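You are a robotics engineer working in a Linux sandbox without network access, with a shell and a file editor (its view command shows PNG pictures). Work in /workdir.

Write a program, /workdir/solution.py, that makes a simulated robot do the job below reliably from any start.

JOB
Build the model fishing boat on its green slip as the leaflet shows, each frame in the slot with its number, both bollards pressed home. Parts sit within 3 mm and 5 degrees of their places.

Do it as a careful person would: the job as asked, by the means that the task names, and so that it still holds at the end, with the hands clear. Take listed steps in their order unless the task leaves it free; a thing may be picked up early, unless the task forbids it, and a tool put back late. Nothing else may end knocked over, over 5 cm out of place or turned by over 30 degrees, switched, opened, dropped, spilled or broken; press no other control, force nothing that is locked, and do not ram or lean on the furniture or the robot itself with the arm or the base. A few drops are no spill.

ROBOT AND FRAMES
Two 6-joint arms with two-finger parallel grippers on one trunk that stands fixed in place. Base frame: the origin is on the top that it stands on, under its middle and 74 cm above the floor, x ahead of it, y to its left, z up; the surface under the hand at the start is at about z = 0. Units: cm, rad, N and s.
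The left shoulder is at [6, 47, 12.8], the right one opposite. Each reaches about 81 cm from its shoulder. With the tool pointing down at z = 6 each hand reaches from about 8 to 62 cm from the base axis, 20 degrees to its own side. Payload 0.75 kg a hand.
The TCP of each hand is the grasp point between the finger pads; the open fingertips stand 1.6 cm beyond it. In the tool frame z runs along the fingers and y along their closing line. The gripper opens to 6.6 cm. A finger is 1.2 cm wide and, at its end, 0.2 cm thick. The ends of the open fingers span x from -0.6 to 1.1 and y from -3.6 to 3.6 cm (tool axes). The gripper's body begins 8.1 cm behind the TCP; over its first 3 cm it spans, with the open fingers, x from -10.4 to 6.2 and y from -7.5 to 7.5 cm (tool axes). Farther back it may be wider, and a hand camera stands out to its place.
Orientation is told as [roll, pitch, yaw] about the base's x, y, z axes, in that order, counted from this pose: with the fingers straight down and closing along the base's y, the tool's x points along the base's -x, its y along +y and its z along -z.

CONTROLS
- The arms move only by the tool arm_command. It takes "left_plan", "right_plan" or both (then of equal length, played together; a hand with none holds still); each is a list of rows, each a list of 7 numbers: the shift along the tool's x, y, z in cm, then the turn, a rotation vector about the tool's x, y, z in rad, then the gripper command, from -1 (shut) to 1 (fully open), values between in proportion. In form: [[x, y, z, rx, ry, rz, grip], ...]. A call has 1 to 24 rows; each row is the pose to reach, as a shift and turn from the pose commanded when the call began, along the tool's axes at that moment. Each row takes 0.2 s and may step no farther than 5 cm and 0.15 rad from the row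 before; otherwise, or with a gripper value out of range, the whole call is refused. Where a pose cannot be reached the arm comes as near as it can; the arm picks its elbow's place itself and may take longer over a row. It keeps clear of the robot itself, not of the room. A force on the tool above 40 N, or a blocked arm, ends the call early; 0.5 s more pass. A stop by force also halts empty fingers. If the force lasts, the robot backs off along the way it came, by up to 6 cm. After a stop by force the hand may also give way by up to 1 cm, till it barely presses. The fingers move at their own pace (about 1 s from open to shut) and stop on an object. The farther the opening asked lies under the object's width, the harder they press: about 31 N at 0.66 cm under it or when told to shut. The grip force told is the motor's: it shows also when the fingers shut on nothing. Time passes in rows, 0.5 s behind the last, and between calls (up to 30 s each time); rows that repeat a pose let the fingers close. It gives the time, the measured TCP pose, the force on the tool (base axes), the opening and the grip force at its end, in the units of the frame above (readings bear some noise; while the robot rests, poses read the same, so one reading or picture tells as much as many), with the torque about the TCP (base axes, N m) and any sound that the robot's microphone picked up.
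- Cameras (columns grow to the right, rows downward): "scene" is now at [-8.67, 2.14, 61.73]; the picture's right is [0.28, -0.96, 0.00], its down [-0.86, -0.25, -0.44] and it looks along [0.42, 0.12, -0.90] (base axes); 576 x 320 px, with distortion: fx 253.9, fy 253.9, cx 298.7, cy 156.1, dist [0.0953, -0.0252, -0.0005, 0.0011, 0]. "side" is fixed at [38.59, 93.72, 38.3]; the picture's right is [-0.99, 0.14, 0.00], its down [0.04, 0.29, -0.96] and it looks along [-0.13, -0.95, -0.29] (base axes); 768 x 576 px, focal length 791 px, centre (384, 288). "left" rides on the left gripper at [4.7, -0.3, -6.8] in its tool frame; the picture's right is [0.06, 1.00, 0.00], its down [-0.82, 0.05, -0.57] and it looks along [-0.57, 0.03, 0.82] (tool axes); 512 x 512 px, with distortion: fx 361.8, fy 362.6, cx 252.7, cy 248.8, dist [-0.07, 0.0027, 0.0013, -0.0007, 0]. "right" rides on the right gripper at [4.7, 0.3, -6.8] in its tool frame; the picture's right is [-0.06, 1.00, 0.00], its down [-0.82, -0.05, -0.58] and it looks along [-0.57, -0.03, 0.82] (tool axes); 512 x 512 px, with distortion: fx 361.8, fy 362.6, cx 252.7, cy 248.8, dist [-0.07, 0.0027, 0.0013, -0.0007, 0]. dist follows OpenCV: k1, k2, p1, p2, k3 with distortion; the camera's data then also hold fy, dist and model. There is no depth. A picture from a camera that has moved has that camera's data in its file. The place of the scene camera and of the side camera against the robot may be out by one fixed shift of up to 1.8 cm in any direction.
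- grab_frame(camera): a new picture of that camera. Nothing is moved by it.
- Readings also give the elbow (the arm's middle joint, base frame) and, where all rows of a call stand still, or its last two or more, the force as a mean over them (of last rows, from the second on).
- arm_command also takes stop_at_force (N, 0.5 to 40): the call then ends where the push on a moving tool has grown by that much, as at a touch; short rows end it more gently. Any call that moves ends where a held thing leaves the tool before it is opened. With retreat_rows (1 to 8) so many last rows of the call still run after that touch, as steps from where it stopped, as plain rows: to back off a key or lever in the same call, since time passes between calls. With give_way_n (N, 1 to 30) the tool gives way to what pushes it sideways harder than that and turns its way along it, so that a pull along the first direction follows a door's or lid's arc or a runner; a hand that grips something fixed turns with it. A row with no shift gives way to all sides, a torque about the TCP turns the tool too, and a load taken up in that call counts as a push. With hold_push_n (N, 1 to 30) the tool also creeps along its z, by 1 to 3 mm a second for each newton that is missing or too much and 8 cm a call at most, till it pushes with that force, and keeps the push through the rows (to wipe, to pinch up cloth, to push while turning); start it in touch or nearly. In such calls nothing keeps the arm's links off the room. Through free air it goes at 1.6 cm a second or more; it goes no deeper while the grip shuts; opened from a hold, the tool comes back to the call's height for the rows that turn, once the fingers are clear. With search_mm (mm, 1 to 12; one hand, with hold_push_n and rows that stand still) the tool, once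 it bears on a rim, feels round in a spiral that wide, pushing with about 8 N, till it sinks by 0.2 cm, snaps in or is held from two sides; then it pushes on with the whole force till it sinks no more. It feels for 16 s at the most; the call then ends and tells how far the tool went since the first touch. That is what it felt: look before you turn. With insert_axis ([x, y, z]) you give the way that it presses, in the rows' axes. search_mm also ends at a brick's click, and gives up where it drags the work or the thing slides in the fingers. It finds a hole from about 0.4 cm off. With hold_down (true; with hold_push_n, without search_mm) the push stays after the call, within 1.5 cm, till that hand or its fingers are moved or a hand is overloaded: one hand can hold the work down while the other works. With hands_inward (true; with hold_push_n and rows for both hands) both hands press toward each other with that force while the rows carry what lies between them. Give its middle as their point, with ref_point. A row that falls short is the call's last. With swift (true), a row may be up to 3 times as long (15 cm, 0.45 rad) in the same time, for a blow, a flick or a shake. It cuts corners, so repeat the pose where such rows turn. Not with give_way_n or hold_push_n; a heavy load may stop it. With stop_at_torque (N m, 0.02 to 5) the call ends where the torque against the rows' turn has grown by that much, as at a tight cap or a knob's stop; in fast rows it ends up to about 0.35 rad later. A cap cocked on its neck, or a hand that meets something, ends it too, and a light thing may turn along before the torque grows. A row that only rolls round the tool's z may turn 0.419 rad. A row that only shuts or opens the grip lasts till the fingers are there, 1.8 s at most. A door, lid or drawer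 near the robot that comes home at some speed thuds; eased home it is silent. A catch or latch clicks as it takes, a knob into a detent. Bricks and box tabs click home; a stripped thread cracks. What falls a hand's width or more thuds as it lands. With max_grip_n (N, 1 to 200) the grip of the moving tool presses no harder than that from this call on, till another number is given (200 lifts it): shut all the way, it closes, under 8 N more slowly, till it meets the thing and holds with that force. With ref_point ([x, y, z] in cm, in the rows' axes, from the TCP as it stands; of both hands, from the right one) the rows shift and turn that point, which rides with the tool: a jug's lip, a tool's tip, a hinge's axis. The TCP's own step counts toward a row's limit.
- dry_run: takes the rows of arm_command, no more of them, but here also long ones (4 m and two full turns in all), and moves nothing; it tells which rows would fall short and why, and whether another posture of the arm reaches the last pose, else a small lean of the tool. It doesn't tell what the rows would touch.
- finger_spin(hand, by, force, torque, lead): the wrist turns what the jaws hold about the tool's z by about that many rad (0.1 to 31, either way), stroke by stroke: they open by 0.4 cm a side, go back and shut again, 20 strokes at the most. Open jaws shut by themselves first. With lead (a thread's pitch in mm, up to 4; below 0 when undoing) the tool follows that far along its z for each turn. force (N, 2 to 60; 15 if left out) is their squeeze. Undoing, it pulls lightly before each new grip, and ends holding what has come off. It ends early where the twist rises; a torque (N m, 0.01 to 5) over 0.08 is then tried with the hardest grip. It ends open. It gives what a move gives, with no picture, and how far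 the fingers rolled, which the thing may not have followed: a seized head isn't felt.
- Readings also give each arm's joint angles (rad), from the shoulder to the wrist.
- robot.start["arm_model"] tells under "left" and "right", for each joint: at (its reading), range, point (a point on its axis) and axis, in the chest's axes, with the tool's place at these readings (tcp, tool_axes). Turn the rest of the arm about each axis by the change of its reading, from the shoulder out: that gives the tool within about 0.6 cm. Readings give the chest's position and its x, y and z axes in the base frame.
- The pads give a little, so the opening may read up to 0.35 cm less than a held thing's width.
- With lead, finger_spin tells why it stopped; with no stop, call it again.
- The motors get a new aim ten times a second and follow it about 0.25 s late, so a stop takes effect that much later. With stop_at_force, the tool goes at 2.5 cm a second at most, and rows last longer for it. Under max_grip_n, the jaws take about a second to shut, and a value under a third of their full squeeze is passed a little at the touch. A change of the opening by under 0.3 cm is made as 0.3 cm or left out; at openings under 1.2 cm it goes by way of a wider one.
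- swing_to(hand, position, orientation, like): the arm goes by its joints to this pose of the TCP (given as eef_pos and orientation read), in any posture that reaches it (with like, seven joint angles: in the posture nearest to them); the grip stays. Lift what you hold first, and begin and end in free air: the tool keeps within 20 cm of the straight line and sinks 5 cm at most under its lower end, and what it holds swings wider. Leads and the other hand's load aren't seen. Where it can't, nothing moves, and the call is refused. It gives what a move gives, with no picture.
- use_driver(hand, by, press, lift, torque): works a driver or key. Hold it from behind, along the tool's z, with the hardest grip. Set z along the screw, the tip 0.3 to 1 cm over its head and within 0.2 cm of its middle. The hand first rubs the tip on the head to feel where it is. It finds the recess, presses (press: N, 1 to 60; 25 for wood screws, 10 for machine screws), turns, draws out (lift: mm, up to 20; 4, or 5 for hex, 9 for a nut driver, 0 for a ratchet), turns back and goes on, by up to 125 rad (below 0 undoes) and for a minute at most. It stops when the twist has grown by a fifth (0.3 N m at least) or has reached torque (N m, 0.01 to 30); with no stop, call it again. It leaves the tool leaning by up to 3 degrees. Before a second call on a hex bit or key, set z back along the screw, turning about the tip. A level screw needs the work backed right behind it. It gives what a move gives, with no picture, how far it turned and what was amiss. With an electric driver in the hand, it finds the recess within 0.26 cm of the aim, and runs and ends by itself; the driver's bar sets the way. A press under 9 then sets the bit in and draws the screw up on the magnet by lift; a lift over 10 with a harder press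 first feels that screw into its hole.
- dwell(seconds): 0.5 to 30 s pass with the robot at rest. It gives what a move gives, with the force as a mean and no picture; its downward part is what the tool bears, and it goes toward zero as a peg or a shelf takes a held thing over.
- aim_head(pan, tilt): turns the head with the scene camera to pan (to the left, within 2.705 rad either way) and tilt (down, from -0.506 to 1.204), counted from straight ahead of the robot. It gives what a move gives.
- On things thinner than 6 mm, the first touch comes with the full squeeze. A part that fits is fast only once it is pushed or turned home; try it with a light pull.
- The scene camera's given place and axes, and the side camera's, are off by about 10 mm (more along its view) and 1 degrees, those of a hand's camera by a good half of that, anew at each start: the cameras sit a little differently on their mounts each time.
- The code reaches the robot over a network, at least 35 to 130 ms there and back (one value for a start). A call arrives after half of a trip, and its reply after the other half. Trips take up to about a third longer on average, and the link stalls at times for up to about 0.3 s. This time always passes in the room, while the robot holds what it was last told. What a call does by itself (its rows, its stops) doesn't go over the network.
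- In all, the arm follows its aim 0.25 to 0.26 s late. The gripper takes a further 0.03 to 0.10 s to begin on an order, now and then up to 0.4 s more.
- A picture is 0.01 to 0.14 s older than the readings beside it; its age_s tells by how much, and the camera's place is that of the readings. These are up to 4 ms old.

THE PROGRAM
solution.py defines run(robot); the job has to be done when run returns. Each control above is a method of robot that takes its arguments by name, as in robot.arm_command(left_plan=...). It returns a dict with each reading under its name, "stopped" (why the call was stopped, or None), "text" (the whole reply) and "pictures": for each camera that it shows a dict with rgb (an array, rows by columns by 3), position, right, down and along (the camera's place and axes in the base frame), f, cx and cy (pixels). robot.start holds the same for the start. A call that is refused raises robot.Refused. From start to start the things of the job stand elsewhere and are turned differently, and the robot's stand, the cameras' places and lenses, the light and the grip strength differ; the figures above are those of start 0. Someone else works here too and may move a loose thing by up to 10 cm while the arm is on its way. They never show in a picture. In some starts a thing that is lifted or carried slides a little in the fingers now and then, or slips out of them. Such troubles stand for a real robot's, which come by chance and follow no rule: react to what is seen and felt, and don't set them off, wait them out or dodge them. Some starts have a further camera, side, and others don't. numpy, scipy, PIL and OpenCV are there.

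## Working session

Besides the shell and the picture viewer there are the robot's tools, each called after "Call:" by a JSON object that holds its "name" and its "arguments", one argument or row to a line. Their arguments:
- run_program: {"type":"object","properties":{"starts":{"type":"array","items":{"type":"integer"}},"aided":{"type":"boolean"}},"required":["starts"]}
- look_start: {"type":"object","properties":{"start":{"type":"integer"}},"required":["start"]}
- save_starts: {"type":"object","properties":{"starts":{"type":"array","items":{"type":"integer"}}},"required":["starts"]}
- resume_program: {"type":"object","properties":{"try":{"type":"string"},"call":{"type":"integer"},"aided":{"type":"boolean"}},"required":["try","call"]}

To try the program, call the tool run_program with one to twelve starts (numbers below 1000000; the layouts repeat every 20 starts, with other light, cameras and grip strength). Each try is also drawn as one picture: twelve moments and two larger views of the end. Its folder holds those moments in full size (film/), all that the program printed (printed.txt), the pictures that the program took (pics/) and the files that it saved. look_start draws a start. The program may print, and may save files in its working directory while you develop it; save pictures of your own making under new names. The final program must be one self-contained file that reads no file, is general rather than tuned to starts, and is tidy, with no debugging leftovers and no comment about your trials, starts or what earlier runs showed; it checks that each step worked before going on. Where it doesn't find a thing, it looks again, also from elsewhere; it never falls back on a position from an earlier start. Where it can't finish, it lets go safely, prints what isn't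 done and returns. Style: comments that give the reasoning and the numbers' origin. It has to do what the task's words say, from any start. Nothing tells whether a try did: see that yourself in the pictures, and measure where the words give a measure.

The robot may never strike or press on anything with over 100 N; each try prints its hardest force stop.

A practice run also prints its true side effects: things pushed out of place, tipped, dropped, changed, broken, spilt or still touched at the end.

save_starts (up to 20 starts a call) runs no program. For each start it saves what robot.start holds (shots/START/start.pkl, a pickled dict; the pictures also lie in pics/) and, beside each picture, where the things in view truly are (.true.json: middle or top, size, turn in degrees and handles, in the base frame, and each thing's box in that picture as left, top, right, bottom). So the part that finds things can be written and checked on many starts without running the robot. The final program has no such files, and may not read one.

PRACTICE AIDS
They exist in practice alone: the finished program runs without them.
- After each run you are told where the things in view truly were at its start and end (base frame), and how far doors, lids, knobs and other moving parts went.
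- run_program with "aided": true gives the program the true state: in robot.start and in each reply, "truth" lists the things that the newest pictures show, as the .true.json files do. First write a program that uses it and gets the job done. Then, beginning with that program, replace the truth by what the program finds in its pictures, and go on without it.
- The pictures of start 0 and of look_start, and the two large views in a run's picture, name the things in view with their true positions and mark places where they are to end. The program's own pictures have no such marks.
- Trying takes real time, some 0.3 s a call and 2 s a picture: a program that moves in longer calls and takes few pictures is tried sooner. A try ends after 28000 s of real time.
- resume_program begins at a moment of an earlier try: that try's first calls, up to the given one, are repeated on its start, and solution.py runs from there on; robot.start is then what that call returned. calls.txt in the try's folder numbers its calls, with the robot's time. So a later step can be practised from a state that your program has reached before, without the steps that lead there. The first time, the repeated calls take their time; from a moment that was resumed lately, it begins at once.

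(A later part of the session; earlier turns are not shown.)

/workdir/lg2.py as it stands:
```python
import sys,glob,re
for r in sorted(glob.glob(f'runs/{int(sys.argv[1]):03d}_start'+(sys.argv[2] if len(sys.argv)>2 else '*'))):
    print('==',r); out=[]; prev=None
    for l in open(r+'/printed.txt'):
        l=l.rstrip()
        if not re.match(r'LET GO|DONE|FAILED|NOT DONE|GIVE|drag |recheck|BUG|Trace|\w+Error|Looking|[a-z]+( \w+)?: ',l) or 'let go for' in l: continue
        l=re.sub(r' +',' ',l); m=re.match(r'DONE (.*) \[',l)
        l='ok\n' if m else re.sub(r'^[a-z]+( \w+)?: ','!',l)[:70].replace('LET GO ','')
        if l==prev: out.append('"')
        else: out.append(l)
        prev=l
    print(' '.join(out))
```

```bash
cd /workdir && awk 'length>120 {print FILENAME": "FNR": "length}' final.py src/*.py; python lg2.py 48 | tail -60; df -h /workdir | tail -1
```

```text
final.py: 2444: 121
src/arm.py: 64: 171
src/arm.py: 184: 161
src/dev.py: 28: 132
src/dev.py: 30: 262
src/dev.py: 35: 221
src/dev.py: 38: 121
src/dev.py: 40: 244
src/dev.py: 49: 201
src/dev.py: 52: 190
src/dev.py: 54: 127
src/dev.py: 71: 172
src/dev.py: 72: 187
src/dev.py: 73: 161
src/dev.py: 78: 136
src/dev.py: 79: 157
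src/dev.py: 80: 122
src/dev.py: 99: 147
src/dev.py: 103: 123
src/find.py: 205: 134
src/job.py: 152: 160
src/job.py: 213: 121
src/job.py: 279: 133
src/job.py: 433: 150
src/job.py: 711: 121
src/scout.py: 236: 180
== runs/048_start162
!the left arm stopped short: stopped in row 5 (left hand): the held th " !the left arm stopped short: stopped in row 18 (left hand): the held t !the left arm stopped short: it cannot go on FAILED deck [0.22 0.63] cpu 138
/dev/vda        252G  4.1G   78G   6% /
```

```bash
cd /workdir && sed -n 2435,2480p final.py; cat runs/048_start162/printed.txt | cut -c1-220 | tail -80
```

```text
            self.arms[giver].jaws(b.width[giver] + SPARE)
            self.arms[giver].slide(b.tool(giver) @ pose((0, 0, -4)), 1.0)
        else:
            if slanted:
                self.prise(hand, name)
            arm.slide(pose(lift) @ b.tool(hand), 0.8)
        self.expect(hand, name)

    def prise(self, hand, name):
        """Raises the edge of a plate that is pinched at a slant. It tips on its far edge till it is flat in the pads."""
        b, corners = self.belief, MESHES[name].V
        T, tool = b.pose(name), b.tool(hand)
        axis = np.cross(T[:3, 2], tool[:3, 1]) * np.sign(T[:3, 2] @ tool[:3, 1])
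        tips = pose(apply(tool, TIP))
        tipped = tips @ pose(R=rot(unit(axis) * np.arcsin(np.linalg.norm(axis)))) @ inv(tips) @ T
        far = corners[apply(tipped, corners)[:, 2].argmin()]
        b.value[name] = inv(tool) @ tipped
        b.slip(name, 0.4)
        self.arms[hand].slide(pose(apply(T, far) - apply(tipped, far)) @ tool, 0.6, False)

    def ways_out(self, name):
        """The shifts by which a part can slide where it lies, best first: short ones after which it can be taken."""
        b, room = self.belief, self.room('left', [name], [])
        place, shifts = b.pose(name), []
        points = apply(place, cloud(MESHES[name], FINE))
        for way in Rot.from_rotvec(np.outer(AROUND[::2] + b.rng.uniform(0, 0.5), EZ)).apply(EX):
            leeway = room.leeway(points, way, 6)
            shifts += [length * way for length in {min(leeway, 2), leeway} if length > 0.9]

        def astray(shift):
            middle = (b.middle(name) + shift)[:2]
            return np.linalg.norm(middle - middle.clip(*WORK_AREA))

        def cost(shift):
            take, length = np.min(list(self.take_costs(name, pose(shift) @ place).values())), np.linalg.norm(shift)
            luck = b.rng.uniform(0, 3 * self.whim)
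            return luck + (take + length if np.isfinite(take) else 20 - length + 2 * astray(shift))

        return sorted((shift for shift in shifts if astray(shift) <= astray(0)), key=cost)

    def stroke(self, name, shift):
        """The hand and the pose from which shut fingertips best draw a part along by its top, or None."""
        b, rng, n = self.belief, self.belief.rng, 1500
        points = apply(b.pose(name), cloud(MESHES[name], FINE))
        beside = cKDTree(points[:, :2]).query_ball_point(points[:, :2], 0.4)
        top = np.array([points[k, 2].max() for k in beside]) < points[:, 2] + 0.2
   picture dropped
  [567 r recover] jump 0.8 board:0.42/349 boat:0.94/1548
  [568 r recover] jump 2.1 boat:0.89/680
  [569 r recover] jump 1.7 board:0.39/573 boat:0.73/1008
   picture dropped
  [570 r recover] jump 0.8 board:0.51/483 boat:0.91/1386
      rummage 18.4 [(array([13.6, -4.7,  2.1]), array([-0.11, -0.02, -0.99]))]
  [571 r recover] jump 1.4 boat:0.80/1061
      colours 0.938102186584937
  [572 r recover] jump 1.6 board:0.54/345 boat:0.63/595
      colours 0.9178281295168513
  [573 r recover] jump 0.6 boat:0.64/986
      colours 0.8572912061544923
found deck [13.7 -4.7  2.3] [-0.13 -0.03 -0.99]
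plan deck right 17.4 put inf [-4.3 -2.   0.5] [0.72 0.26 0.64] [-0.19  0.97 -0.17]
  [574 r deck] jump 1.2 board:0.17/240 boat:0.56/279
   picture dropped
  [575 r deck] jump 1.5 board:0.31/162 boat:0.61/201
   picture dropped
at grasp [ 1.9 -0.2  0. ] mm [-0.   0.1 -0.1] deg
width 0.96 24.4
  [576 r deck] jump 1.6 deck:0.89/388 boat:0.82/709
in hand [ 3.3 10.   0.6] mm [40.7 -0.2 10.6] deg
pass deck 6.57
  [577 l deck] jump 1.9 deck:0.73/694 boat:0.86/267
  [578 l deck] jump 1.1 deck:0.81/703 boat:0.86/221
at grasp [-0.6  0.1 -1.7] mm [-0.1 -0.1 -0.2] deg
width 3.93 22.4
  [579 l deck] jump 1.9 deck:0.78/640 boat:0.38/22
in hand [-0.1  0.1  0.4] mm [ 0.6 -0.1  0.1] deg
  [580 l deck] jump 4.8 deck:0.94/745
  [581 r deck] jump 2.0 deck:0.86/668 left finger -:0.43/89 boat:0.47/647
  sway 0.62
  [582 r deck] jump 1.7 deck:0.88/782 left finger -:0.52/104 boat:0.44/691
  sway 0.45
  [583 l deck] jump 4.3 deck:0.90/742
  [584 r deck] jump 0.3 deck:0.89/742 boat:0.46/485
      off [[0.0, -0.4, 2.0], [0.0, -0.3, 0.0]] [3.1, -8.6, -1.8] grip [-0.3 -0.1  0.2] mm [-0.4  0.5 -0.7] deg
      sink 0.39
  [585 r deck] jump 0.2 deck:0.89/739 boat:0.47/469
      off [[-0.1, -0.2, 16.2], [-0.1, -0.2, 17.2]] [-3.2, 6.9, -1.7] grip [-0.3 -0.1  0.1] mm [-0.5  0.4 -0.8] deg
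  [586 r deck] jump 1.0 deck:0.88/779 boat:0.43/738
  sway 0.48
  [587 l deck] jump 0.2 deck:0.73/737
  [588 r deck] jump 0.2 deck:0.86/772 boat:0.45/735
  [589 l deck] jump 4.1 deck:0.61/747
  [590 r deck] jump 1.0 deck:0.73/732 left finger -:0.49/108 boat:0.51/462
      off [[-2.9, 1.3, -2.3], [0.5, 1.4, -10.2]] [1.3, -4.4, 2.4] grip [-0.3 -0.1  0.2] mm [-0.2  0.5 -0.3] deg
  [591 l deck] jump 3.5 deck:0.85/742
  [592 r deck] jump 0.5 deck:0.81/805 left finger -:0.45/110 boat:0.48/545
      off [[-0.4, -0.9, 3.6], [0.4, -0.9, 5.7]] [1.1, -3.3, 0.3] grip [-0.3 -0.1  0.2] mm [-0.2  0.6 -0.3] deg
      sink 1.12
  [593 r deck] jump 0.4 deck:0.87/750 left finger -:0.49/104 boat:0.51/420
      off [[0.3, -1.3, 1.9], [-0.7, -1.1, 12.4]] [1.1, -2.4, 0.7] grip [ 0.  -0.1  0.1] mm [-0.3 -0.7 -0.5] deg
      sink -0.03
  [594 r deck] jump 0.1 deck:0.87/753 left finger -:0.53/106 boat:0.51/442
      off [[0.1, -2.3, 3.6], [-1.2, -2.1, 15.8]] [-4.8, 11.4, -2.8] grip [ 0.1 -0.2 -0. ] mm [-0.5 -0.8 -0.7] deg
  [595 l deck] jump 0.2 deck:0.87/738
  [596 r deck] jump 0.2 deck:0.90/809 left finger -:0.53/109 boat:0.43/625
  [597 l deck] jump 4.2 deck:0.88/741
  [598 r deck] jump 0.3 deck:0.88/755 left finger -:0.46/107 boat:0.52/457
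      off [[-1.1, 0.9, -0.9], [0.1, 0.9, -2.4]] [2.7, -7.2, 2.3] grip [ 0.1 -0.1  0.1] mm [-0.4 -0.8 -0.3] deg
  [599 l deck] jump 4.1 deck:0.89/819
  [600 r deck] jump 0.2 deck:0.88/815 left finger -:0.50/109 boat:0.48/528
      off [[-0.4, -0.3, -7.5], [0.5, 0.1, 10.0]] [-0.4, -2.2, -0.1] grip [ 0.6 -0.1 -0.1] mm [-0.5 -3.9 -0.1] deg
      sink 0.82
  [601 r deck] jump 0.1 deck:0.88/741 left finger -:0.44/101 boat:0.56/419
      off [[-0.1, -0.4, 9.9], [-0.3, -0.4, 12.4]] [-5.9, 13.3, -4.6] grip [ 0.7 -0.2 -0. ] mm [-0.5 -4.   0.1] deg
      sink 0.37
  [602 r deck] jump 0.0 deck:0.86/686 left finger -:0.42/88 boat:0.60/366
      off [[-0.6, -0.6, 3.2], [-0.5, -0.6, 3.3]] [3.9, -11.1, 2.5] grip [ 0.7 -0.2 -0.1] mm [-0.5 -4.2 -0. ] deg
      sink 0.63
  [603 r deck] jump 0.1 deck:0.87/662 left finger -:0.51/86 boat:0.61/349
      off [[-0.8, -1.0, 1.5], [-0.9, -1.0, 0.6]] [3.8, -9.6, 7.2] grip [ 0.8 -0.3 -0.2] mm [-0.6 -4.4 -0.2] deg
STOP [1.16 0.94 0.19 0.11 1.8  2.86] [1.17 0.9  0.35 0.1  1.72 2.86] ['t: 5319.3', "left joints allow a turn about the tool's z of: [5.934, -0.175]"]

deck: the left arm stopped short: it cannot go on
FAILED deck [0.22 0.63] cpu 138
CHECKPOINT deck call 2263
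                                                                                                                                                                                                                            
```

```bash
cd /workdir && cat build.py; diff final_044.py final.py | head -700
```

```text
"""Joins src/*.py into final.py, without the development output."""
import ast,re
ORDER='kin mesh kit sight belief find stray room arm grasp scout job'.split()
HEAD='''"""Builds the model fishing boat on its slip.

The arms' readings are off by several degrees, while the joints of the kit leave about 0.3 mm of play. So the program
knows the shape of every part, and fits those shapes to the edges in the hand cameras' pictures; one filter learns
from that where the parts lie and how the arms err. Each part is then taken by one hand and lowered into its seat
under the eye of the other, and is checked there before the next one is begun.

Units are cm, rad and N. A pose is a 4 x 4 matrix."""
import copy
from contextlib import suppress
from functools import lru_cache

import cv2
import numpy as np
from scipy.linalg import block_diag
from scipy.spatial import cKDTree
from scipy.spatial.distance import cdist
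from scipy.spatial.transform import Rotation as Rot
'''
out=[HEAD]
for m in ORDER:
    text=open(f'src/{m}.py').read(); lines=text.split('\n'); drop=set(); tree=ast.parse(text)
    for n in tree.body:
        if isinstance(n,(ast.Import,ast.ImportFrom)) or isinstance(n,ast.FunctionDef) and n.name in('whence','fmt') \
           or isinstance(n,ast.Assign) and getattr(n.targets[0],'id','')=='debug':
            drop|=set(range(n.lineno-1,n.end_lineno))
    for n in ast.walk(tree):
        if isinstance(n,ast.Expr) and isinstance(n.value,ast.Call) and getattr(n.value.func,'id','')=='debug':
            drop|=set(range(n.lineno-1,n.end_lineno))
    body='\n'.join(l for k,l in enumerate(lines) if k not in drop).strip('\n')
    out.append('\n'+re.sub(r'\n{4,}','\n\n\n',body)+'\n')
text='\n'.join(out); compile(text,'final.py','exec'); open('final.py','w').write(text)
assert not re.search(r'\b(debug|fmt|whence|open)\(',text)
print(text.count('\n'),'lines; too long:',[k+1 for k,l in enumerate(text.split('\n')) if len(l)>120])
# undefined or unused global names
import builtins
t=ast.parse(text); stored={n.id for n in ast.walk(t) if isinstance(n,ast.Name) and not isinstance(n.ctx,ast.Load)}
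stored|={n.name for n in ast.walk(t) if isinstance(n,(ast.FunctionDef,ast.ClassDef,ast.ExceptHandler))}|{n.arg for n in ast.walk(t) if isinstance(n,ast.arg)}
stored|={(a.asname or a.name) for n in ast.walk(t) if isinstance(n,(ast.Import,ast.ImportFrom)) for a in n.names}
loaded={n.id for n in ast.walk(t) if isinstance(n,ast.Name) and isinstance(n.ctx,ast.Load)}; attrs={n.attr for n in ast.walk(t) if isinstance(n,ast.Attribute)}
print('undefined',loaded-stored-set(dir(builtins)),'unused',stored-loaded-attrs-{None,'_','run','__init__'})
1527a1528,1542
>     def pinched(self, tools, width, opening):
>         """For each pose of the tool, whether anything stands between the open fingers and a part of this width."""
>         pad = FINGER_BALLS[np.abs(FINGER_BALLS[:, 2] + 0.8) < 2.1, :3] * (1, 0, 1)
>         swept = [pad + side * y * EY for y in np.arange(width / 2 + 0.1, opening / 2, 0.2) for side in (1, -1)]
>         return np.isfinite(self.fine.query(apply(tools, np.concatenate(swept)), distance_upper_bound=0.12)[0]).any(-1)
> 
>     def leeway(self, points, way, farthest):
>         """How far (cm) a part with these points can slide this way before it runs into something."""
>         steps = np.arange(0, farthest + FINE, FINE)
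>         # Raised a little, it is clear of what it lies on. What it touches already does not stop it.
>         moved = points + 0.3 * EZ + steps[:, None, None] * way
>         touching = np.isfinite(self.fine.query(moved, distance_upper_bound=0.17)[0]).sum(1)
>         free = np.r_[touching <= 1.5 * touching[0] + 2, False]
>         return steps[free.argmin() - 1]
> 
1746a1762,1769
>     def wipe(self, shift):
>         """Touches down and moves by a level shift, pressing lightly. Friction swallows about the first 1.2 cm."""
>         R = self.belief.tool(self.hand)[:3, :3]
>         shares = np.r_[np.zeros(6), np.linspace(0, 1 + 1.2 / np.linalg.norm(shift), 18)]
>         rows = [[*(share * shift @ R), 0, 0, 0, self.grip] for share in shares]
>         self.note(self.robot.arm_command(**{self.hand + '_plan': rows}, hold_push_n=3, insert_axis=(-R[2]).tolist()))
>         self.settle()
> 
1782a1806,1815
> def edge_pinch(corner, outward, slant):
>     """A pinch of the deck's faces at a corner of its edge, which the finger on that side passes by about 1 cm.
> 
>     When the deck lies upside down, the hand's body clears the ground only at a slant of about 0.7 rad."""
>     along, closing = np.sin(slant) * EZ - np.cos(slant) * outward, np.cos(slant) * EZ + np.sin(slant) * outward
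>     reach = 1.2 - 0.5 * slant
>     width = (DECK_THICK + reach * np.sin(slant)) / np.cos(slant)
>     return corner + reach * along - width / 2 * closing, closing, width, 0, 4 + 8 * slant + 2 * outward[1]
> 
> 
1788c1821,1822
<         return [((0, y, 3.9), EX, 0.5, 0, abs(y) / 4) for y in (-4.4, 0, 4.4)] + [((0, 0, 2.8), EZ, 5.9, 0, 3)]
---
>         return [way for y in (-4.4, 0, 4.4) for way in (((0, y, 3.9), EX, 0.5, 0, abs(y) / 4),
>                                                         ((0, y, 2.8), EZ, 5.9, 0, 3 + abs(y) / 2))]
1793c1827,1828
<         return [((0, y, 0.3), EX, 0.8, 0, abs(y) / 4) for y in (-2.2, 0, 2.2)]
---
>         return [((0, side * y, 0.3), EX, 0.8, 0, cost) for y, cost in ((2.2, 0.55), (6.6, 5), (9.6, 7))
>                 for side in (-1, 1)] + [((0, 0, 0.3), EX, 0.8, 0, 0)]
1795c1830,1833
<         return [((0, COAMING_Y, 1.0), EY, 4.39, 0, 0), ((0, COAMING_Y, 1.0), EX, 3.99, 0, 2)]
---
>         rim = [((side * x, y, DECK_THICK), side * EX if y < 16 else EY)
>                for x, y in ((5.4, -2), (5.55, 1.5), (5.3, 5), (1.5, 16.8)) for side in (-1, 1)]
>         return ([((0, COAMING_Y, 1.0), EY, 4.39, 0, 0), ((0, COAMING_Y, 1.0), EX, 3.99, 0, 2)]
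>                 + [edge_pinch(corner, outward, slant) for corner, outward in rim for slant in (0, 0.73, 0.87)])
1799c1837
<         return [((0, 0, 1.0), EX, 5.4, 0.4, 0), ((0, 0, 0.5), EX, 4.12, 0, 3)]
---
>         return [((0, 0, 1.0), EX, 5.4, 0.4, 0), ((0, 0, 0.5), EX, 4.12, 0, 3), ((0, 0, 0.6), EZ, 1.2, -1.3, 1)]
1801c1839,1840
<         return [((0, 0, 1.0), EX, 4.4, 0.4, 0), ((0, 0, 1.0), EY, 4.8, 0.4, 0), ((0, 0, 0.5), EX, 3.12, 0, 3)]
---
>         return [((0, 0, 1.0), EX, 4.4, 0.4, 0), ((0, 0, 1.0), EY, 4.8, 0.4, 0), ((0, 0, 0.5), EX, 3.12, 0, 3),
>                 ((0, 0, 0.6), EZ, 1.2, -0.8, 1)]
2061c2100
<         """Looks for the slip with all that is on it, farther and farther from where it was."""
---
>         """Looks for the slip with all that is on it, farther and farther from where it was; tells what is amiss."""
2066,2067c2105,2107
<             if borne_out(self.inspect('slip', None, (28, 36), (35, 80)), 'boat'):
<                 return
---
>             support = self.inspect('slip', None, (28, 36), (35, 80))
>             if borne_out(support, 'boat'):
>                 return {name for name in support if belied(support, name)}
2216a2257
> WORK_AREA = (-14, -30), (20, 30)         # corners of the ground that is well clear of the robot and the leaflet
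2292,2293c2333,2338
<         """The cost of putting a part in its seat with each grasp, for each way round."""
<         return self.costs(hand, name, self.seat(name) @ turns(name), G, widths, self.rise(name))
---
>         """The cost of putting a part in its seat with each grasp, for each way round.
> 
>         A long part that is held by one end would turn in the fingers at the first touch."""
>         by_end = np.linalg.norm(apply(G, TIP) - MESHES[name].centre, axis=1) > 6.2
>         costs = self.costs(hand, name, self.seat(name) @ turns(name), G, widths, self.rise(name))
>         return np.where(by_end, np.inf, costs)
2311,2312c2356,2357
<     def plan(self, name):
<         """The hand and grasp with which a part is best taken from where it lies."""
---
>     def take_costs(self, name, place, narrower=0, least=0.1):
>         """For each hand, the cost of taking a part from this place with each of its grasps."""
2314c2359,2368
<         put, place = self.put_costs(name), self.belief.pose(name)
---
>         room, extra = self.room('left', [name], []), extra.astype(float)
>         for width in np.unique(widths):
>             k = np.flatnonzero(widths == width)
>             extra[k[room.pinched(place @ G[k], width, width + SPARE - narrower)]] = np.inf
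>         return {hand: self.costs(hand, name, [place], G, widths - narrower, self.lift(name), least)[0] + extra
>                 for hand in HANDS}
> 
>     def plan(self, name):
>         """The hand, grasp and width with which a part is best taken from where it lies, or None."""
>         G, widths, _ = grasps(name)
2317,2318c2371
<             take = {hand: self.costs(hand, name, [place], G, widths - narrower, self.lift(name), least)[0] + extra
<                     for hand in HANDS}
---
>             take = self.take_costs(name, self.belief.pose(name), narrower, least)
2320a2374,2376
>         else:
>             return None
>         put = self.put_costs(name)
2331,2332d2386
<         if not np.isfinite(totals[hand][k]):
<             raise Trouble('neither hand can get at it')
2345c2399
<     def take(self, hand, name, G, width):
---
>     def take(self, name, hand, G, width):
2353c2407
<                          for spare in spares])
---
>                          - room.pinched(tools[-1], width, width + spare) for spare in spares])
2367a2422
>         slanted = name == 'deck' and 0.5 < abs(G[2, 1]) < 0.9
2373c2428
<         elif not max(width - 0.45, 0.2) < b.width[hand] < width + 0.25:
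---
>         elif not max(width - 0.45 - slanted, 0.2) < b.width[hand] < width + 0.25 + 0.5 * slanted:
2382a2438,2439
>             if slanted:
>                 self.prise(hand, name)
2385a2443,2523
>     def prise(self, hand, name):
>         """Raises the edge of a plate that is pinched at a slant. It tips on its far edge till it is flat in the pads."""
>         b, corners = self.belief, MESHES[name].V
>         T, tool = b.pose(name), b.tool(hand)
>         axis = np.cross(T[:3, 2], tool[:3, 1]) * np.sign(T[:3, 2] @ tool[:3, 1])
>         tips = pose(apply(tool, TIP))
>         tipped = tips @ pose(R=rot(unit(axis) * np.arcsin(np.linalg.norm(axis)))) @ inv(tips) @ T
>         far = corners[apply(tipped, corners)[:, 2].argmin()]
>         b.value[name] = inv(tool) @ tipped
>         b.slip(name, 0.4)
>         self.arms[hand].slide(pose(apply(T, far) - apply(tipped, far)) @ tool, 0.6, False)
> 
>     def ways_out(self, name):
>         """The shifts by which a part can slide where it lies, best first: short ones after which it can be taken."""
>         b, room = self.belief, self.room('left', [name], [])
>         place, shifts = b.pose(name), []
>         points = apply(place, cloud(MESHES[name], FINE))
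>         for way in Rot.from_rotvec(np.outer(AROUND[::2] + b.rng.uniform(0, 0.5), EZ)).apply(EX):
>             leeway = room.leeway(points, way, 6)
>             shifts += [length * way for length in {min(leeway, 2), leeway} if length > 0.9]
> 
>         def astray(shift):
>             middle = (b.middle(name) + shift)[:2]
>             return np.linalg.norm(middle - middle.clip(*WORK_AREA))
> 
>         def cost(shift):
>             take, length = np.min(list(self.take_costs(name, pose(shift) @ place).values())), np.linalg.norm(shift)
>             luck = b.rng.uniform(0, 3 * self.whim)
>             return luck + (take + length if np.isfinite(take) else 20 - length + 2 * astray(shift))
> 
>         return sorted((shift for shift in shifts if astray(shift) <= astray(0)), key=cost)
> 
>     def stroke(self, name, shift):
>         """The hand and the pose from which shut fingertips best draw a part along by its top, or None."""
>         b, rng, n = self.belief, self.belief.rng, 1500
>         points = apply(b.pose(name), cloud(MESHES[name], FINE))
>         beside = cKDTree(points[:, :2]).query_ball_point(points[:, :2], 0.4)
>         top = np.array([points[k, 2].max() for k in beside]) < points[:, 2] + 0.2
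>         # Pressed far from its middle, a part would tip or spin.
>         off = np.linalg.norm((points - b.middle(name))[:, :2], axis=1)
>         chance = top * np.exp(-off)
>         spot, lean = rng.choice(len(points), n, p=chance / chance.sum()), rng.uniform(0, 1.15, n)
>         tools = np.tile(np.eye(4), (n, 1, 1))
>         turn, roll = rng.uniform(-np.pi, np.pi, (2, n))
>         tools[:, :3, :3] = Rot.from_euler('ZYZ', np.column_stack([turn, np.pi - lean, roll])).as_matrix()
>         # The lowest corner of the fingertips begins just above the spot; the rest of them must be clear of the part.
>         balls = jaw_balls(0)
>         fingers = apply(tools, balls[:, :3])
>         tools[:, :3, 3] = points[spot] + 0.45 * EZ - fingers[np.arange(n), fingers[..., 2].argmin(1)]
>         clear = gap(cKDTree(points), apply(tools, balls[:, :3]), balls[:, 3], 0.3) > 0.15
>         tools, along = tools[clear], [pose(share * shift) for share in (0, 0.33, 0.67, 1)]
>         shut = np.full(len(tools), -SPARE)
>         costs = off[spot[clear]] + [self.costs(hand, name, along, tools, shut, 3 * EZ).max(0) for hand in HANDS]
>         which, k = np.unravel_index(costs.argmin(), costs.shape)
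>         return (HANDS[which], tools[k]) if np.isfinite(costs.min()) else None
> 
>     def drag(self, name):
>         """Draws a part that is hemmed in toward open ground; tells whether there was a way to."""
>         b = self.belief
>         for shift in self.ways_out(name):
>             stroke = self.stroke(name, shift)
>             if stroke:
>                 break
>         else:
>             return False
>         hand, tool = stroke
>         arm, spot = self.arms[hand], inv(b.pose(name)) @ tool
>         self.rest(other(hand))
>         arm.jaws(0)
>         self.travel(hand, b.solve(hand, tool @ BACK))
>         self.expect(hand, name)
>         arm.slide(b.pose(name) @ spot)
>         arm.correct(b.pose(name) @ spot)
>         start = b.tool(hand)
>         arm.wipe(shift)
>         moved = (b.tool(hand) - start)[:3, 3] * (1, 1, 0)
>         b.hand_over(name, 'board')
>         b.value[name] = pose(moved) @ b.value[name]
>         arm.slide(pose(3 * EZ) @ b.tool(hand), 0.5, False)
>         return True
> 
2413c2551
<                 self.take(taker, name, G[k], widths[k])
---
>                 self.take(name, taker, G[k], widths[k])
2431c2569
<         places[:, :2, 3] = rng.uniform((-14, -30), (20, 30), (n, 2))
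---
>         places[:, :2, 3] = rng.uniform(*WORK_AREA, (n, 2))
2656,2657c2794,2795
<     def fit(self, name):
<         """Brings a part to its seat from wherever it is, in as many grasps as that takes."""
---
>     def fit(self, name, last):
>         """Brings a part to its seat in as many grasps as that takes. Dragging it is kept for its last turn."""
2671,2672c2809,2813
<                 taker, G, width = self.plan(name)
<                 self.take(taker, name, G, width)
---
>                 grasp = self.plan(name)
>                 if not grasp:
>                     dragged = last and self.drag(name)
>                     raise Trouble('it had to be dragged' if dragged else 'neither hand can get at it')
>                 self.take(name, *grasp)
2725c2866
<         self.check_boat()
---
>         doubtful = self.check_boat()
2735a2877,2888
>         self.recheck(doubtful)
> 
>     def recheck(self, doubtful):
>         """Looks anew at parts on the deck that seemed to be gone. One that has left its seat is to be fitted again."""
>         for name in ('wheelhouse', *ON_TOP):
>             if name in doubtful and name in self.done:
>                 self.belief.fast.discard(name)
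>                 self.done.remove(name)
>                 self.check(name)
>                 if self.seated(name):
>                     self.fasten(name)
>                     self.done.append(name)
2737c2890
<     def persist(self, name, attempts):
---
>     def persist(self, name, last):
2739c2892
<         for attempt in range(attempts):
---
>         for attempt in range(10 if last else 4):
2744,2746c2897,2899
<                     if name not in self.belief.holder:
<                         break
<                 self.fit(name)
---
>                 if JOINTS[name][0] not in ('slip', *self.done) or (attempt and name not in self.belief.holder):
>                     break
>                 self.fit(name, last)
2774,2776c2927,2928
<             doubtful |= {part for part in placed if belied(support, part)}
<         for name in doubtful:
<             self.check(name)
---
>             doubtful |= {part for part in support if belied(support, part)}
>         self.recheck(doubtful)
2783c2935
<             for step in STEPS:
---
>             for count, step in enumerate(STEPS, 1):
2785c2937
<                 for attempts in (5, 9):
---
>                 for last in (False, True):
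2787c2939
<                         if name not in self.done and self.persist(name, attempts):
---
>                         if name not in self.done and self.persist(name, last):
2790c2942
<                 if set(step) - {*self.done, *ON_TOP}:
---
>                 if set().union(*STEPS[:count]) - {*self.done, *ON_TOP}:
```

```bash
cd /workdir && cat solution.py | head -40; sed -n 205,216p src/job.py | cut -c1-170; awk 'length>120 {print FILENAME": "FNR": "length}' final.py
```

```text
import sys; sys.path.insert(0,'/workdir/src')
from dev import *
def run(robot):
  try:
    s=Dev.restore(robot,'/workdir/ck/ck_trouble52.pkl')
    s.persist('deck',False)
  except Exception:
    import traceback; traceback.print_exc(file=sys.stdout)
  finally: print(' '*3200)
        else:
            if slanted:
                self.prise(hand, name)
            arm.slide(pose(lift) @ b.tool(hand), 0.8)
        self.expect(hand, name)
        debug('in hand', fmt(difference(G, inv(b.value[name]))))

    def prise(self, hand, name):
        """Raises the edge of a plate that is pinched at a slant. It tips on its far edge till it is flat in the pads."""
        b, corners = self.belief, MESHES[name].V
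        T, tool = b.pose(name), b.tool(hand)
        axis = np.cross(T[:3, 2], tool[:3, 1]) * np.sign(T[:3, 2] @ tool[:3, 1])
final.py: 2444: 121
```

```bash
cd /workdir && cat src/job.py | sed -n 1,420p
```

```text
from contextlib import suppress
from scout import *

# ---- The job ----

# From a part's middle to the farthest place where it meets its seat.
REACH = dict(keel=(0, 8.8, 0), frame=(0.5, 0, 0), stringer=(0, 8.8, 0), deck=(0, 16, 0), wheelhouse=(2, 2.6, 0),
             hatch=(1.6, 1.8, 0), roof=(2, 2.6, 0), funnel=(0, 0, 0), bollard=(0, 0, 0), mast=(0, 0, 0))
STEPS = (['keel'], [f'frame {n}' for n in SLOT_Y], ['stringer 1', 'stringer 2'], ['deck'], ['wheelhouse', 'hatch'],
         ['funnel', 'roof'], ['bollard 1', 'bollard 2'], ['tall mast', 'short mast'])       # as in the leaflet
ON_TOP = ('hatch', 'funnel', 'roof', 'bollard 1', 'bollard 2', 'tall mast', 'short mast')
PINS = ('bollard', 'mast')
WORK_AREA = (-14, -30), (20, 30)         # corners of the ground that is well clear of the robot and the leaflet
PASSING, LAYING = 3.0, 9.0       # the costs of passing a part to the other hand, and of laying it down to take it anew


def ends(name):
    return np.outer((1, -1), REACH[kind(name)])


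def whence(e):
    import traceback
    return [] if isinstance(e, Trouble) else ['BUG', ''.join(traceback.format_exception(e))]


def fmt(d):
    return '%s mm %s deg' % ((np.array(d[:3]) * 10).round(1), np.degrees(d[3:]).round(1))


class Builder(Scout):
    """Takes the parts and fits them, one hand working and the other watching."""

    def __init__(self, robot):
        super().__init__(robot)
        self.taken = {}                      # each part's pose when it was picked up
        self.done, self.whim = [], 0

    @property
    def mishaps(self):
        """What may end a step. A picture in which nothing can be made out may do so by a numerical error."""
        return Trouble, self.robot.Refused, ArithmeticError, LookupError, ValueError, cv2.error

    def seat(self, name):
        """Where a part belongs, given where the part that carries it lies."""
        mate, place, _ = JOINTS[name]
        return self.belief.pose(mate) @ pose(place)

    def misfit(self, name):
        """How far a part is from its seat: the shift (cm) where it meets it, and its turn (degrees)."""
        offs = inv(self.seat(name)) @ self.belief.pose(name) @ turns(name)
        turn = np.linalg.norm(rotvec(offs), axis=1)
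        off = offs[turn.argmin()]
        turn = np.arccos(min(off[2, 2], 1)) if is_round(name) else turn.min()
        shifts = apply(off, ends(name)) - ends(name)
        # A part cannot lie below its seat, so that is mostly an error of sight.
        shifts[:, 2] = np.maximum(shifts[:, 2], 0.4 * shifts[:, 2])
        return np.linalg.norm(shifts, axis=1).max(), np.degrees(turn)

    def seated(self, name):
        """Whether a part is in its seat. The job allows 0.3 cm and 5 degrees, and sight may be 0.1 cm off.

        Nothing holds a stringer lengthwise, so it gets less; a bollard stands 0.13 cm proud till it is pressed."""
        if self.belief.holder.get(name, 'left') in HANDS:
            return False
        limits = dict(stringer=(0.17, 4), bollard=(0.3, 8)).get(kind(name), (0.2, 4))
        return all(np.less(self.misfit(name), limits))

    def fasten(self, name):
        """From now on a seated part is taken to be at its very place, but for the play of its joint (0.2 mm)."""
        b = self.belief
        mate, place, _ = JOINTS[name]
        now = inv(b.pose(mate)) @ b.pose(name)
        T = pose(place) @ min(turns(name), key=lambda turn: np.linalg.norm(rotvec(inv(turn) @ now)))
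        if kind(name) == 'stringer':
            T[1, 3] = now[1, 3]
        b.fasten(name, mate, T, 0.015 if name in ('keel', 'deck', 'wheelhouse') else 0.003, 0.0007)
        b.jog(0.1 if name == 'keel' else 0.02)

    # Choosing hands and grasps

    def rise(self, name):
        """How far a part must go straight up to be clear of its seat."""
        return EZ * (JOINTS[name][2][0] + 1.6)

    def lift(self, name):
        """How far a part must go straight up to be clear of what it lies in; a rack is at most 1.8 cm deep."""
        return EZ * max(3.5, self.rise(name)[2] * (self.misfit(name)[0] < 4))

    def costs(self, hand, name, places, G, widths, rise, least=0.1):
        """For each of these places of a part and each of these grasps, the cost of taking or leaving it so.

        After a mishap, chance is added, so that the next try differs."""
        tools = (np.array(places)[:, None] @ G).reshape(-1, 4, 4)
        cost = ease(self.belief, self.room(hand, [name], []), tools, np.tile(widths, len(places)), rise, least)
        return cost.reshape(len(places), len(G)) + self.belief.rng.uniform(0, self.whim, len(G))

    def seat_costs(self, hand, name, G, widths):
        """The cost of putting a part in its seat with each grasp, for each way round.

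        A long part that is held by one end would turn in the fingers at the first touch."""
        by_end = np.linalg.norm(apply(G, TIP) - MESHES[name].centre, axis=1) > 6.2
        costs = self.costs(hand, name, self.seat(name) @ turns(name), G, widths, self.rise(name))
        return np.where(by_end, np.inf, costs)

    def put_costs(self, name):
        """For each hand, the cost of putting a part in its seat with each of its grasps."""
        G, widths, _ = grasps(name)
        # For a round part, the grasps that differ only by a turn about its axis cost the same.
        kinds, back = np.unique(twins(name) if is_round(name) else np.arange(len(G)), return_inverse=True)
        return {hand: self.seat_costs(hand, name, G[kinds], widths[kinds]).min(0)[back] for hand in HANDS}

    def passing(self, name, put, giver, width, least):
        """The cost of each grasp for a hand that takes a part from the other's grasp and puts it in its seat."""
        G, widths, extra = grasps(name)
        # A bollard has no room for two hands.
        cost = put + extra + (np.inf if kind(name) == 'bollard' else PASSING)
        k = np.isfinite(cost)
        cost[k] += crowding(giver, width, G[k], widths[k], least)
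        return cost

    def take_costs(self, name, place, narrower=0, least=0.1):
        """For each hand, the cost of taking a part from this place with each of its grasps."""
        G, widths, extra = grasps(name)
        room, extra = self.room('left', [name], []), extra.astype(float)
        for width in np.unique(widths):
            k = np.flatnonzero(widths == width)
            extra[k[room.pinched(place @ G[k], width, width + SPARE - narrower)]] = np.inf
        return {hand: self.costs(hand, name, [place], G, widths - narrower, self.lift(name), least)[0] + extra
                for hand in HANDS}

    def plan(self, name):
        """The hand, grasp and width with which a part is best taken from where it lies, or None."""
        G, widths, _ = grasps(name)
        # A part that is hemmed in is taken with the fingers barely open; if need be, they brush what it lies against.
        for narrower, least in ((0, 0.1), (0.7, 0.1), (0.7, -0.12)):
            take = self.take_costs(name, self.belief.pose(name), narrower, least)
            if np.isfinite(list(take.values())).any():
                break
        else:
            return None
        put = self.put_costs(name)
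        laying = LAYING * (2 - layable(name, np.isfinite(np.minimum(*put.values()))))
        totals = {hand: take[hand] + np.minimum(put[hand], laying) for hand in HANDS}
        if min(total.min() for total in totals.values()) > 6:
            for hand in HANDS:
                for k in np.argsort(take[hand])[:min(np.isfinite(take[hand]).sum(), 30)]:
                    # The grasp will turn out some millimetres off, so more room is asked for than is needed then.
                    onward = self.passing(name, put[other(hand)], G[k], widths[k], 1.0).min()
                    totals[hand][k] = min(totals[hand][k], take[hand][k] + onward)
        hand = min(totals, key=lambda hand: totals[hand].min())
        k = totals[hand].argmin()
        debug('plan', name, hand, totals[hand][k].round(2), 'put', put[hand][k].round(2), apply(G[k], TIP).round(1), G[k][:3, 2].round(2), G[k][:3, 0].round(2))
        return hand, G[k], widths[k]

    # Taking

    def expect(self, hand, name):
        support = self.look(hand)
        if belied(support, name):
            raise Trouble('it is not where it was')
        share, count = support.get('boat', (1, 0))
        if share < 0.25 and count > 150:
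            raise Trouble('the boat is not where it was')

    def take(self, name, hand, G, width):
        b, arm = self.belief, self.arms[hand]
        giver = b.holder[name] if b.holder[name] in HANDS else None
        tools = np.array([b.pose(name) @ G @ pose((0, 0, z)) for z in (-3, -1.5, 0)])
        room, lift = self.room(hand, [name], None if giver else []), self.lift(name)
        # The fingers open as wide as they can without coming nearer to other things than to the part.
        spares = np.array([2.6, 1.9, SPARE, 0.8, 0.5])
        gaps = np.array([min(room.clearance(b.solve(hand, tools), width + spare).min(), spare / 3, 0.4)
                         - room.pinched(tools[-1], width, width + spare) for spare in spares])
        opening = min(width + spares[np.argmax(gaps > gaps.max() - 0.05)], WIDEST)
        if not giver:
            self.rest(other(hand))
        arm.jaws(opening)
        self.travel(hand, b.solve(hand, tools[0]))
        self.expect(hand, name)
        arm.slide(b.pose(name) @ G @ pose((0, 0, -1.2)))
        self.expect(hand, name)
        arm.correct(b.pose(name) @ G @ pose((0, 0, -1.2)))
        arm.slide(b.pose(name) @ G)
        arm.correct(b.pose(name) @ G)
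        debug('at grasp', fmt(difference(b.pose(name) @ G, b.tool(hand))))
        before, self.taken[name] = b.holder[name], b.pose(name)
        b.hand_over(name, hand)
        arm.shut(25)
        debug('width', b.width[hand], arm.reply[hand + '_finger_force'])
        slanted = name == 'deck' and 0.5 < abs(G[2, 1]) < 0.9
        # The hatch is only 0.4 cm longer than wide, so it may turn out to lie a quarter turn from how it looked.
        if name == 'hatch' and 0.2 < abs(b.width[hand] + 0.1 - width) < 0.6:
            b.value[name] = b.value[name] @ QUARTER
            b.slip(name, 0.2)
        # The pads give, so the opening reads up to 0.35 cm less than the part's width.
        elif not max(width - 0.45 - slanted, 0.2) < b.width[hand] < width + 0.25 + 0.5 * slanted:
            b.hand_over(name, before)
            arm.jaws(opening)
            raise Trouble('the fingers did not shut on it')
        # The fingers bring the part to their middle.
        b.loosen(name, (0.05, 0.15, 0.05), (0.03, 0.02, 0.03), b.tool(hand) @ pose(TIP))
        if giver:
            self.arms[giver].jaws(b.width[giver] + SPARE)
            self.arms[giver].slide(b.tool(giver) @ pose((0, 0, -4)), 1.0)
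        else:
            if slanted:
                self.prise(hand, name)
            arm.slide(pose(lift) @ b.tool(hand), 0.8)
        self.expect(hand, name)
        debug('in hand', fmt(difference(G, inv(b.value[name]))))

    def prise(self, hand, name):
        """Raises the edge of a plate that is pinched at a slant. It tips on its far edge till it is flat in the pads."""
        b, corners = self.belief, MESHES[name].V
        T, tool = b.pose(name), b.tool(hand)
        axis = np.cross(T[:3, 2], tool[:3, 1]) * np.sign(T[:3, 2] @ tool[:3, 1])
        tips = pose(apply(tool, TIP))
        tipped = tips @ pose(R=rot(unit(axis) * np.arcsin(np.linalg.norm(axis)))) @ inv(tips) @ T
        far = corners[apply(tipped, corners)[:, 2].argmin()]
        b.value[name] = inv(tool) @ tipped
        b.slip(name, 0.4)
        self.arms[hand].slide(pose(apply(T, far) - apply(tipped, far)) @ tool, 0.6, False)

    def ways_out(self, name):
        """The shifts by which a part can slide where it lies, best first: short ones after which it can be taken."""
        b, room = self.belief, self.room('left', [name], [])
        place, shifts = b.pose(name), []
        points = apply(place, cloud(MESHES[name], FINE))
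        for way in Rot.from_rotvec(np.outer(AROUND[::2] + b.rng.uniform(0, 0.5), EZ)).apply(EX):
            leeway = room.leeway(points, way, 6)
            shifts += [length * way for length in {min(leeway, 2), leeway} if length > 0.9]

        def astray(shift):
            middle = (b.middle(name) + shift)[:2]
            return np.linalg.norm(middle - middle.clip(*WORK_AREA))

        def cost(shift):
            take, length = np.min(list(self.take_costs(name, pose(shift) @ place).values())), np.linalg.norm(shift)
            luck = b.rng.uniform(0, 3 * self.whim)
            return luck + (take + length if np.isfinite(take) else 20 - length + 2 * astray(shift))

        return sorted((shift for shift in shifts if astray(shift) <= astray(0)), key=cost)

    def stroke(self, name, shift):
        """The hand and the pose from which shut fingertips best draw a part along by its top, or None."""
        b, rng, n = self.belief, self.belief.rng, 1500
        points = apply(b.pose(name), cloud(MESHES[name], FINE))
        beside = cKDTree(points[:, :2]).query_ball_point(points[:, :2], 0.4)
        top = np.array([points[k, 2].max() for k in beside]) < points[:, 2] + 0.2
        # Pressed far from its middle, a part would tip or spin.
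        off = np.linalg.norm((points - b.middle(name))[:, :2], axis=1)
        chance = top * np.exp(-off)
        spot, lean = rng.choice(len(points), n, p=chance / chance.sum()), rng.uniform(0, 1.15, n)
        tools = np.tile(np.eye(4), (n, 1, 1))
        turn, roll = rng.uniform(-np.pi, np.pi, (2, n))
        tools[:, :3, :3] = Rot.from_euler('ZYZ', np.column_stack([turn, np.pi - lean, roll])).as_matrix()
        # The lowest corner of the fingertips begins just above the spot; the rest of them must be clear of the part.
        balls = jaw_balls(0)
        fingers = apply(tools, balls[:, :3])
        tools[:, :3, 3] = points[spot] + 0.45 * EZ - fingers[np.arange(n), fingers[..., 2].argmin(1)]
        clear = gap(cKDTree(points), apply(tools, balls[:, :3]), balls[:, 3], 0.3) > 0.15
        tools, along = tools[clear], [pose(share * shift) for share in (0, 0.33, 0.67, 1)]
        shut = np.full(len(tools), -SPARE)
        costs = off[spot[clear]] + [self.costs(hand, name, along, tools, shut, 3 * EZ).max(0) for hand in HANDS]
        which, k = np.unravel_index(costs.argmin(), costs.shape)
        return (HANDS[which], tools[k]) if np.isfinite(costs.min()) else None

    def drag(self, name):
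        """Draws a part that is hemmed in toward open ground; tells whether there was a way to."""
        b = self.belief
        for shift in self.ways_out(name):
            stroke = self.stroke(name, shift)
            if stroke:
                break
        else:
            return False
        hand, tool = stroke
        arm, spot = self.arms[hand], inv(b.pose(name)) @ tool
        debug('drag', name, hand, shift.round(1), 'at', (apply(stroke[1], TIP) - b.middle(name)).round(1), stroke[1][:3, 2].round(2))
        self.rest(other(hand))
        arm.jaws(0)
        self.travel(hand, b.solve(hand, tool @ BACK))
        self.expect(hand, name)
        arm.slide(b.pose(name) @ spot)
        arm.correct(b.pose(name) @ spot)
        start = b.tool(hand)
        arm.wipe(shift)
        moved = (b.tool(hand) - start)[:3, 3] * (1, 1, 0)
        debug('dragged', moved.round(1), arm.reply[hand + '_contact_force'])
        b.hand_over(name, 'board')
        b.value[name] = pose(moved) @ b.value[name]
        arm.slide(pose(3 * EZ) @ b.tool(hand), 0.5, False)
        return True

    def offer(self, hand, name, G):
        """Holds a part where the other hand can take it by the grasp G, if there is such a place."""
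        b, rng = self.belief, self.belief.rng
        n = 6000
        places = np.tile(np.eye(4), (n, 1, 1))
        places[:, :3, :3] = Rot.random(n, random_state=rng).as_matrix()
        places[:, :3, 3] = rng.uniform((-3, -14, 18), (14, 14, 26), (n, 3))
        tools = {hand: places @ inv(b.value[name]), other(hand): places @ G}
        q = {h: b.solve(h, tools[h]) for h in HANDS}
        back = b.solve(other(hand), tools[other(hand)] @ BACK)
        cost = sum(0.3 / slack(x).clip(1e-3) + 0.15 * (x[:, 3] ** 2 + 0.3 * x[:, 5] ** 2) for x in (*q.values(), back))
        for k in np.argsort(cost)[:20]:
            mine = self.room(hand, partner=[]).clearance(q[hand][k:k + 1], b.width[hand], self.load(hand), 3)
            theirs = self.room(other(hand), [name], [q[hand][k]]).clearance(np.array([q[other(hand)][k], back[k]]), 2.0)
            if cost[k] < 15 and mine.min() > 2.9 and theirs.min() > 0.5:
                self.rest(other(hand))
                self.travel(hand, q[hand][k])
                return True
        return False

    def pass_on(self, hand, name):
        """Passes a part to the other hand, if that can then put it in its seat."""
        b, taker = self.belief, other(hand)
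        G, widths, _ = grasps(name)
        cost = self.passing(name, self.put_costs(name)[taker], inv(b.value[name]), b.width[hand], 0.7)
        for k in np.argsort(cost)[:4]:
            if cost[k] < 12 and self.offer(hand, name, G[k]):
                debug('pass', name, cost[k].round(2))
                self.take(name, taker, G[k], widths[k])
                return True
        return False

    def lay_down(self, hand):
        """Lays a held part on free ground, if possible so that a hand can take it from there to its seat."""
        b, arm, rng, n = self.belief, self.arms[hand], self.belief.rng, 4000
        name = b.held(hand)
        mesh, grip = MESHES[name], inv(b.value[name])
        # The last way to lay it is as it hangs from the fingers, though it may then fall over.
        ways = np.array([rest @ turn for rest in resting(name) for turn in turns(name)]
                        + [grounded(mesh, -grip[:3, 2])])
        from_above = np.flatnonzero((ways @ grip)[:, 2, 2] < -0.6)
        sides = from_above // len(turns(name))
        chance = 1 / np.bincount(sides)[sides]
        way = rng.choice(from_above, n, p=chance / chance.sum())
        places = np.tile(np.eye(4), (n, 1, 1))
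        places[:, :3, :3] = Rot.from_rotvec(rng.uniform(-np.pi, np.pi, (n, 1)) * EZ).as_matrix()
        places[:, :2, 3] = rng.uniform(*WORK_AREA, (n, 2))
        places[:, 2, 3] = floor(places[:, :2, 3])
        places = places @ ways[way]
        points = apply(places, cloud(mesh, max(COARSE, mesh.radius / 6)))
        room = self.room(hand, partner=[])
        free = np.ptp(floor(points[..., :2]), axis=1) == 0
        free &= room.coarse.query(points + 2 * EZ, distance_upper_bound=2)[0].min(1) > 1.9
        free &= room.coarse.query(places[:, :3, 3] + 4 * EZ, distance_upper_bound=4)[0] > 3.5
        places, side = places[free][:400], way[free][:400] // len(turns(name))
        # Where the fingertips would meet the ground first, the part is let go a little above it.
        drops = np.array([0.05, 0.2, 0.4, 0.8])
        costs = np.array([self.costs(hand, name, pose((drop + 0.1) * EZ) @ places, grip[None],
                                     np.array([b.width[hand]]), 3.5 * EZ)[:, 0] + 8 * drop for drop in drops])
        cost = costs.min(0) + 5 * (side == sides.max())
        # The best places for each side that it may lie on are compared by how the part can be taken from there.
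        order = np.argsort(cost)[:np.isfinite(cost).sum()]
        best = np.concatenate([order[side[order] == k][:40] for k in range(sides.max() + 1)])
        if not len(best):
            raise Trouble('there is no place to lay it down')
        G, widths, extra = grasps(name)
        onward = np.full(len(best), LAYING)
        for taker, put in self.put_costs(name).items():
            k = np.isfinite(put)
            if k.any():
                take = self.costs(taker, name, places[best], G[k], widths[k], 3.5 * EZ)
                onward = np.minimum(onward, (take + (put + extra)[k]).min(1))
        k = best[(cost[best] + onward).argmin()]
        place, drop = places[k], drops[costs[:, k].argmin()]
        debug('lay', name, place[:3, 3].round(1), place[2, :3].round(2), (cost[best] + onward).min().round(2), drop)
        self.rest(other(hand))
        self.travel(hand, b.solve(hand, pose(3.5 * EZ) @ place @ grip))
        for height in (1.2, drop):
            self.look(hand)
            arm.slide(pose(height * EZ) @ place @ inv(b.value[name]), 0.5)
        self.release(hand, name, 'board')

    # Putting

    def best_seat(self, hand, name):
        """The turn of its seat in which a held part is best put down, or None if this grasp cannot do it."""
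        b = self.belief
        cost = self.seat_costs(hand, name, inv(b.value[name])[None], np.array([b.width[hand] - 0.3]))[:, 0]
        return turns(name)[cost.argmin()] if np.isfinite(cost.min()) else None

    def sway(self, name, belief):
        """How uncertain (cm) the places where a part meets its seat are, mainly sideways."""
        return max(np.linalg.norm(belief.doubt(name, JOINTS[name][0], end) * (1, 1, 0.3, 1, 1, 0))
                   for end in apply(belief.pose(name), ends(name)))

    def make_way(self, eye, name, way):
        """The free hand leaves if it is near these joint angles of the other arm."""
        if self.room(eye, [name], way).clearance(self.belief.angles(eye)[None], WIDEST, None, 3)[0] < 2.9:
            self.rest(eye)

    def watch(self, eye, name, way):
        """The free hand looks at a part, clear of the other arm's way, till its place against its seat is sure."""
        b, pin = self.belief, kind(name) in PINS
        self.arms[eye].jaws(WIDEST)
        # Seen from above, a pin that leans looks like one that has sunk.
        where = ((11, 24), (5, 32)) if pin else ((13, 24), (8, 70))
        for _ in range(3):
            # A view that can tell the part's place all by itself is wanted, since the part may slip later on.
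            later, holder = b.copy(), b.holder[name]
            later.loosen(name, 0.05, 0.01)
            later.jog(0.03)
            # One camera cannot tell how far away a pin is, so the view has to cross that of the hand that holds it.
            if pin and holder in HANDS:
                later.slip(name, 0.3)
                later = later.foresee(self.lens[holder], holder, b.angles(holder))
            point = apply(b.pose(name), (0, 0, -0.8 * (holder in HANDS)))
            self.travel(eye, self.viewpoint(eye, point, lambda seen: self.sway(name, seen), later, *where, way))
            self.expect(eye, name)
            debug('  sway %.2f' % (10 * self.sway(name, b)))
            if self.sway(name, b) < 0.05:
                break

    def put(self, hand, name, turn):
        """Lowers a held part into its seat, rim by rim, under the eye of the other hand."""
        b, arm, eye = self.belief, self.arms[hand], other(hand)
        mate, _, rims = JOINTS[name]
```

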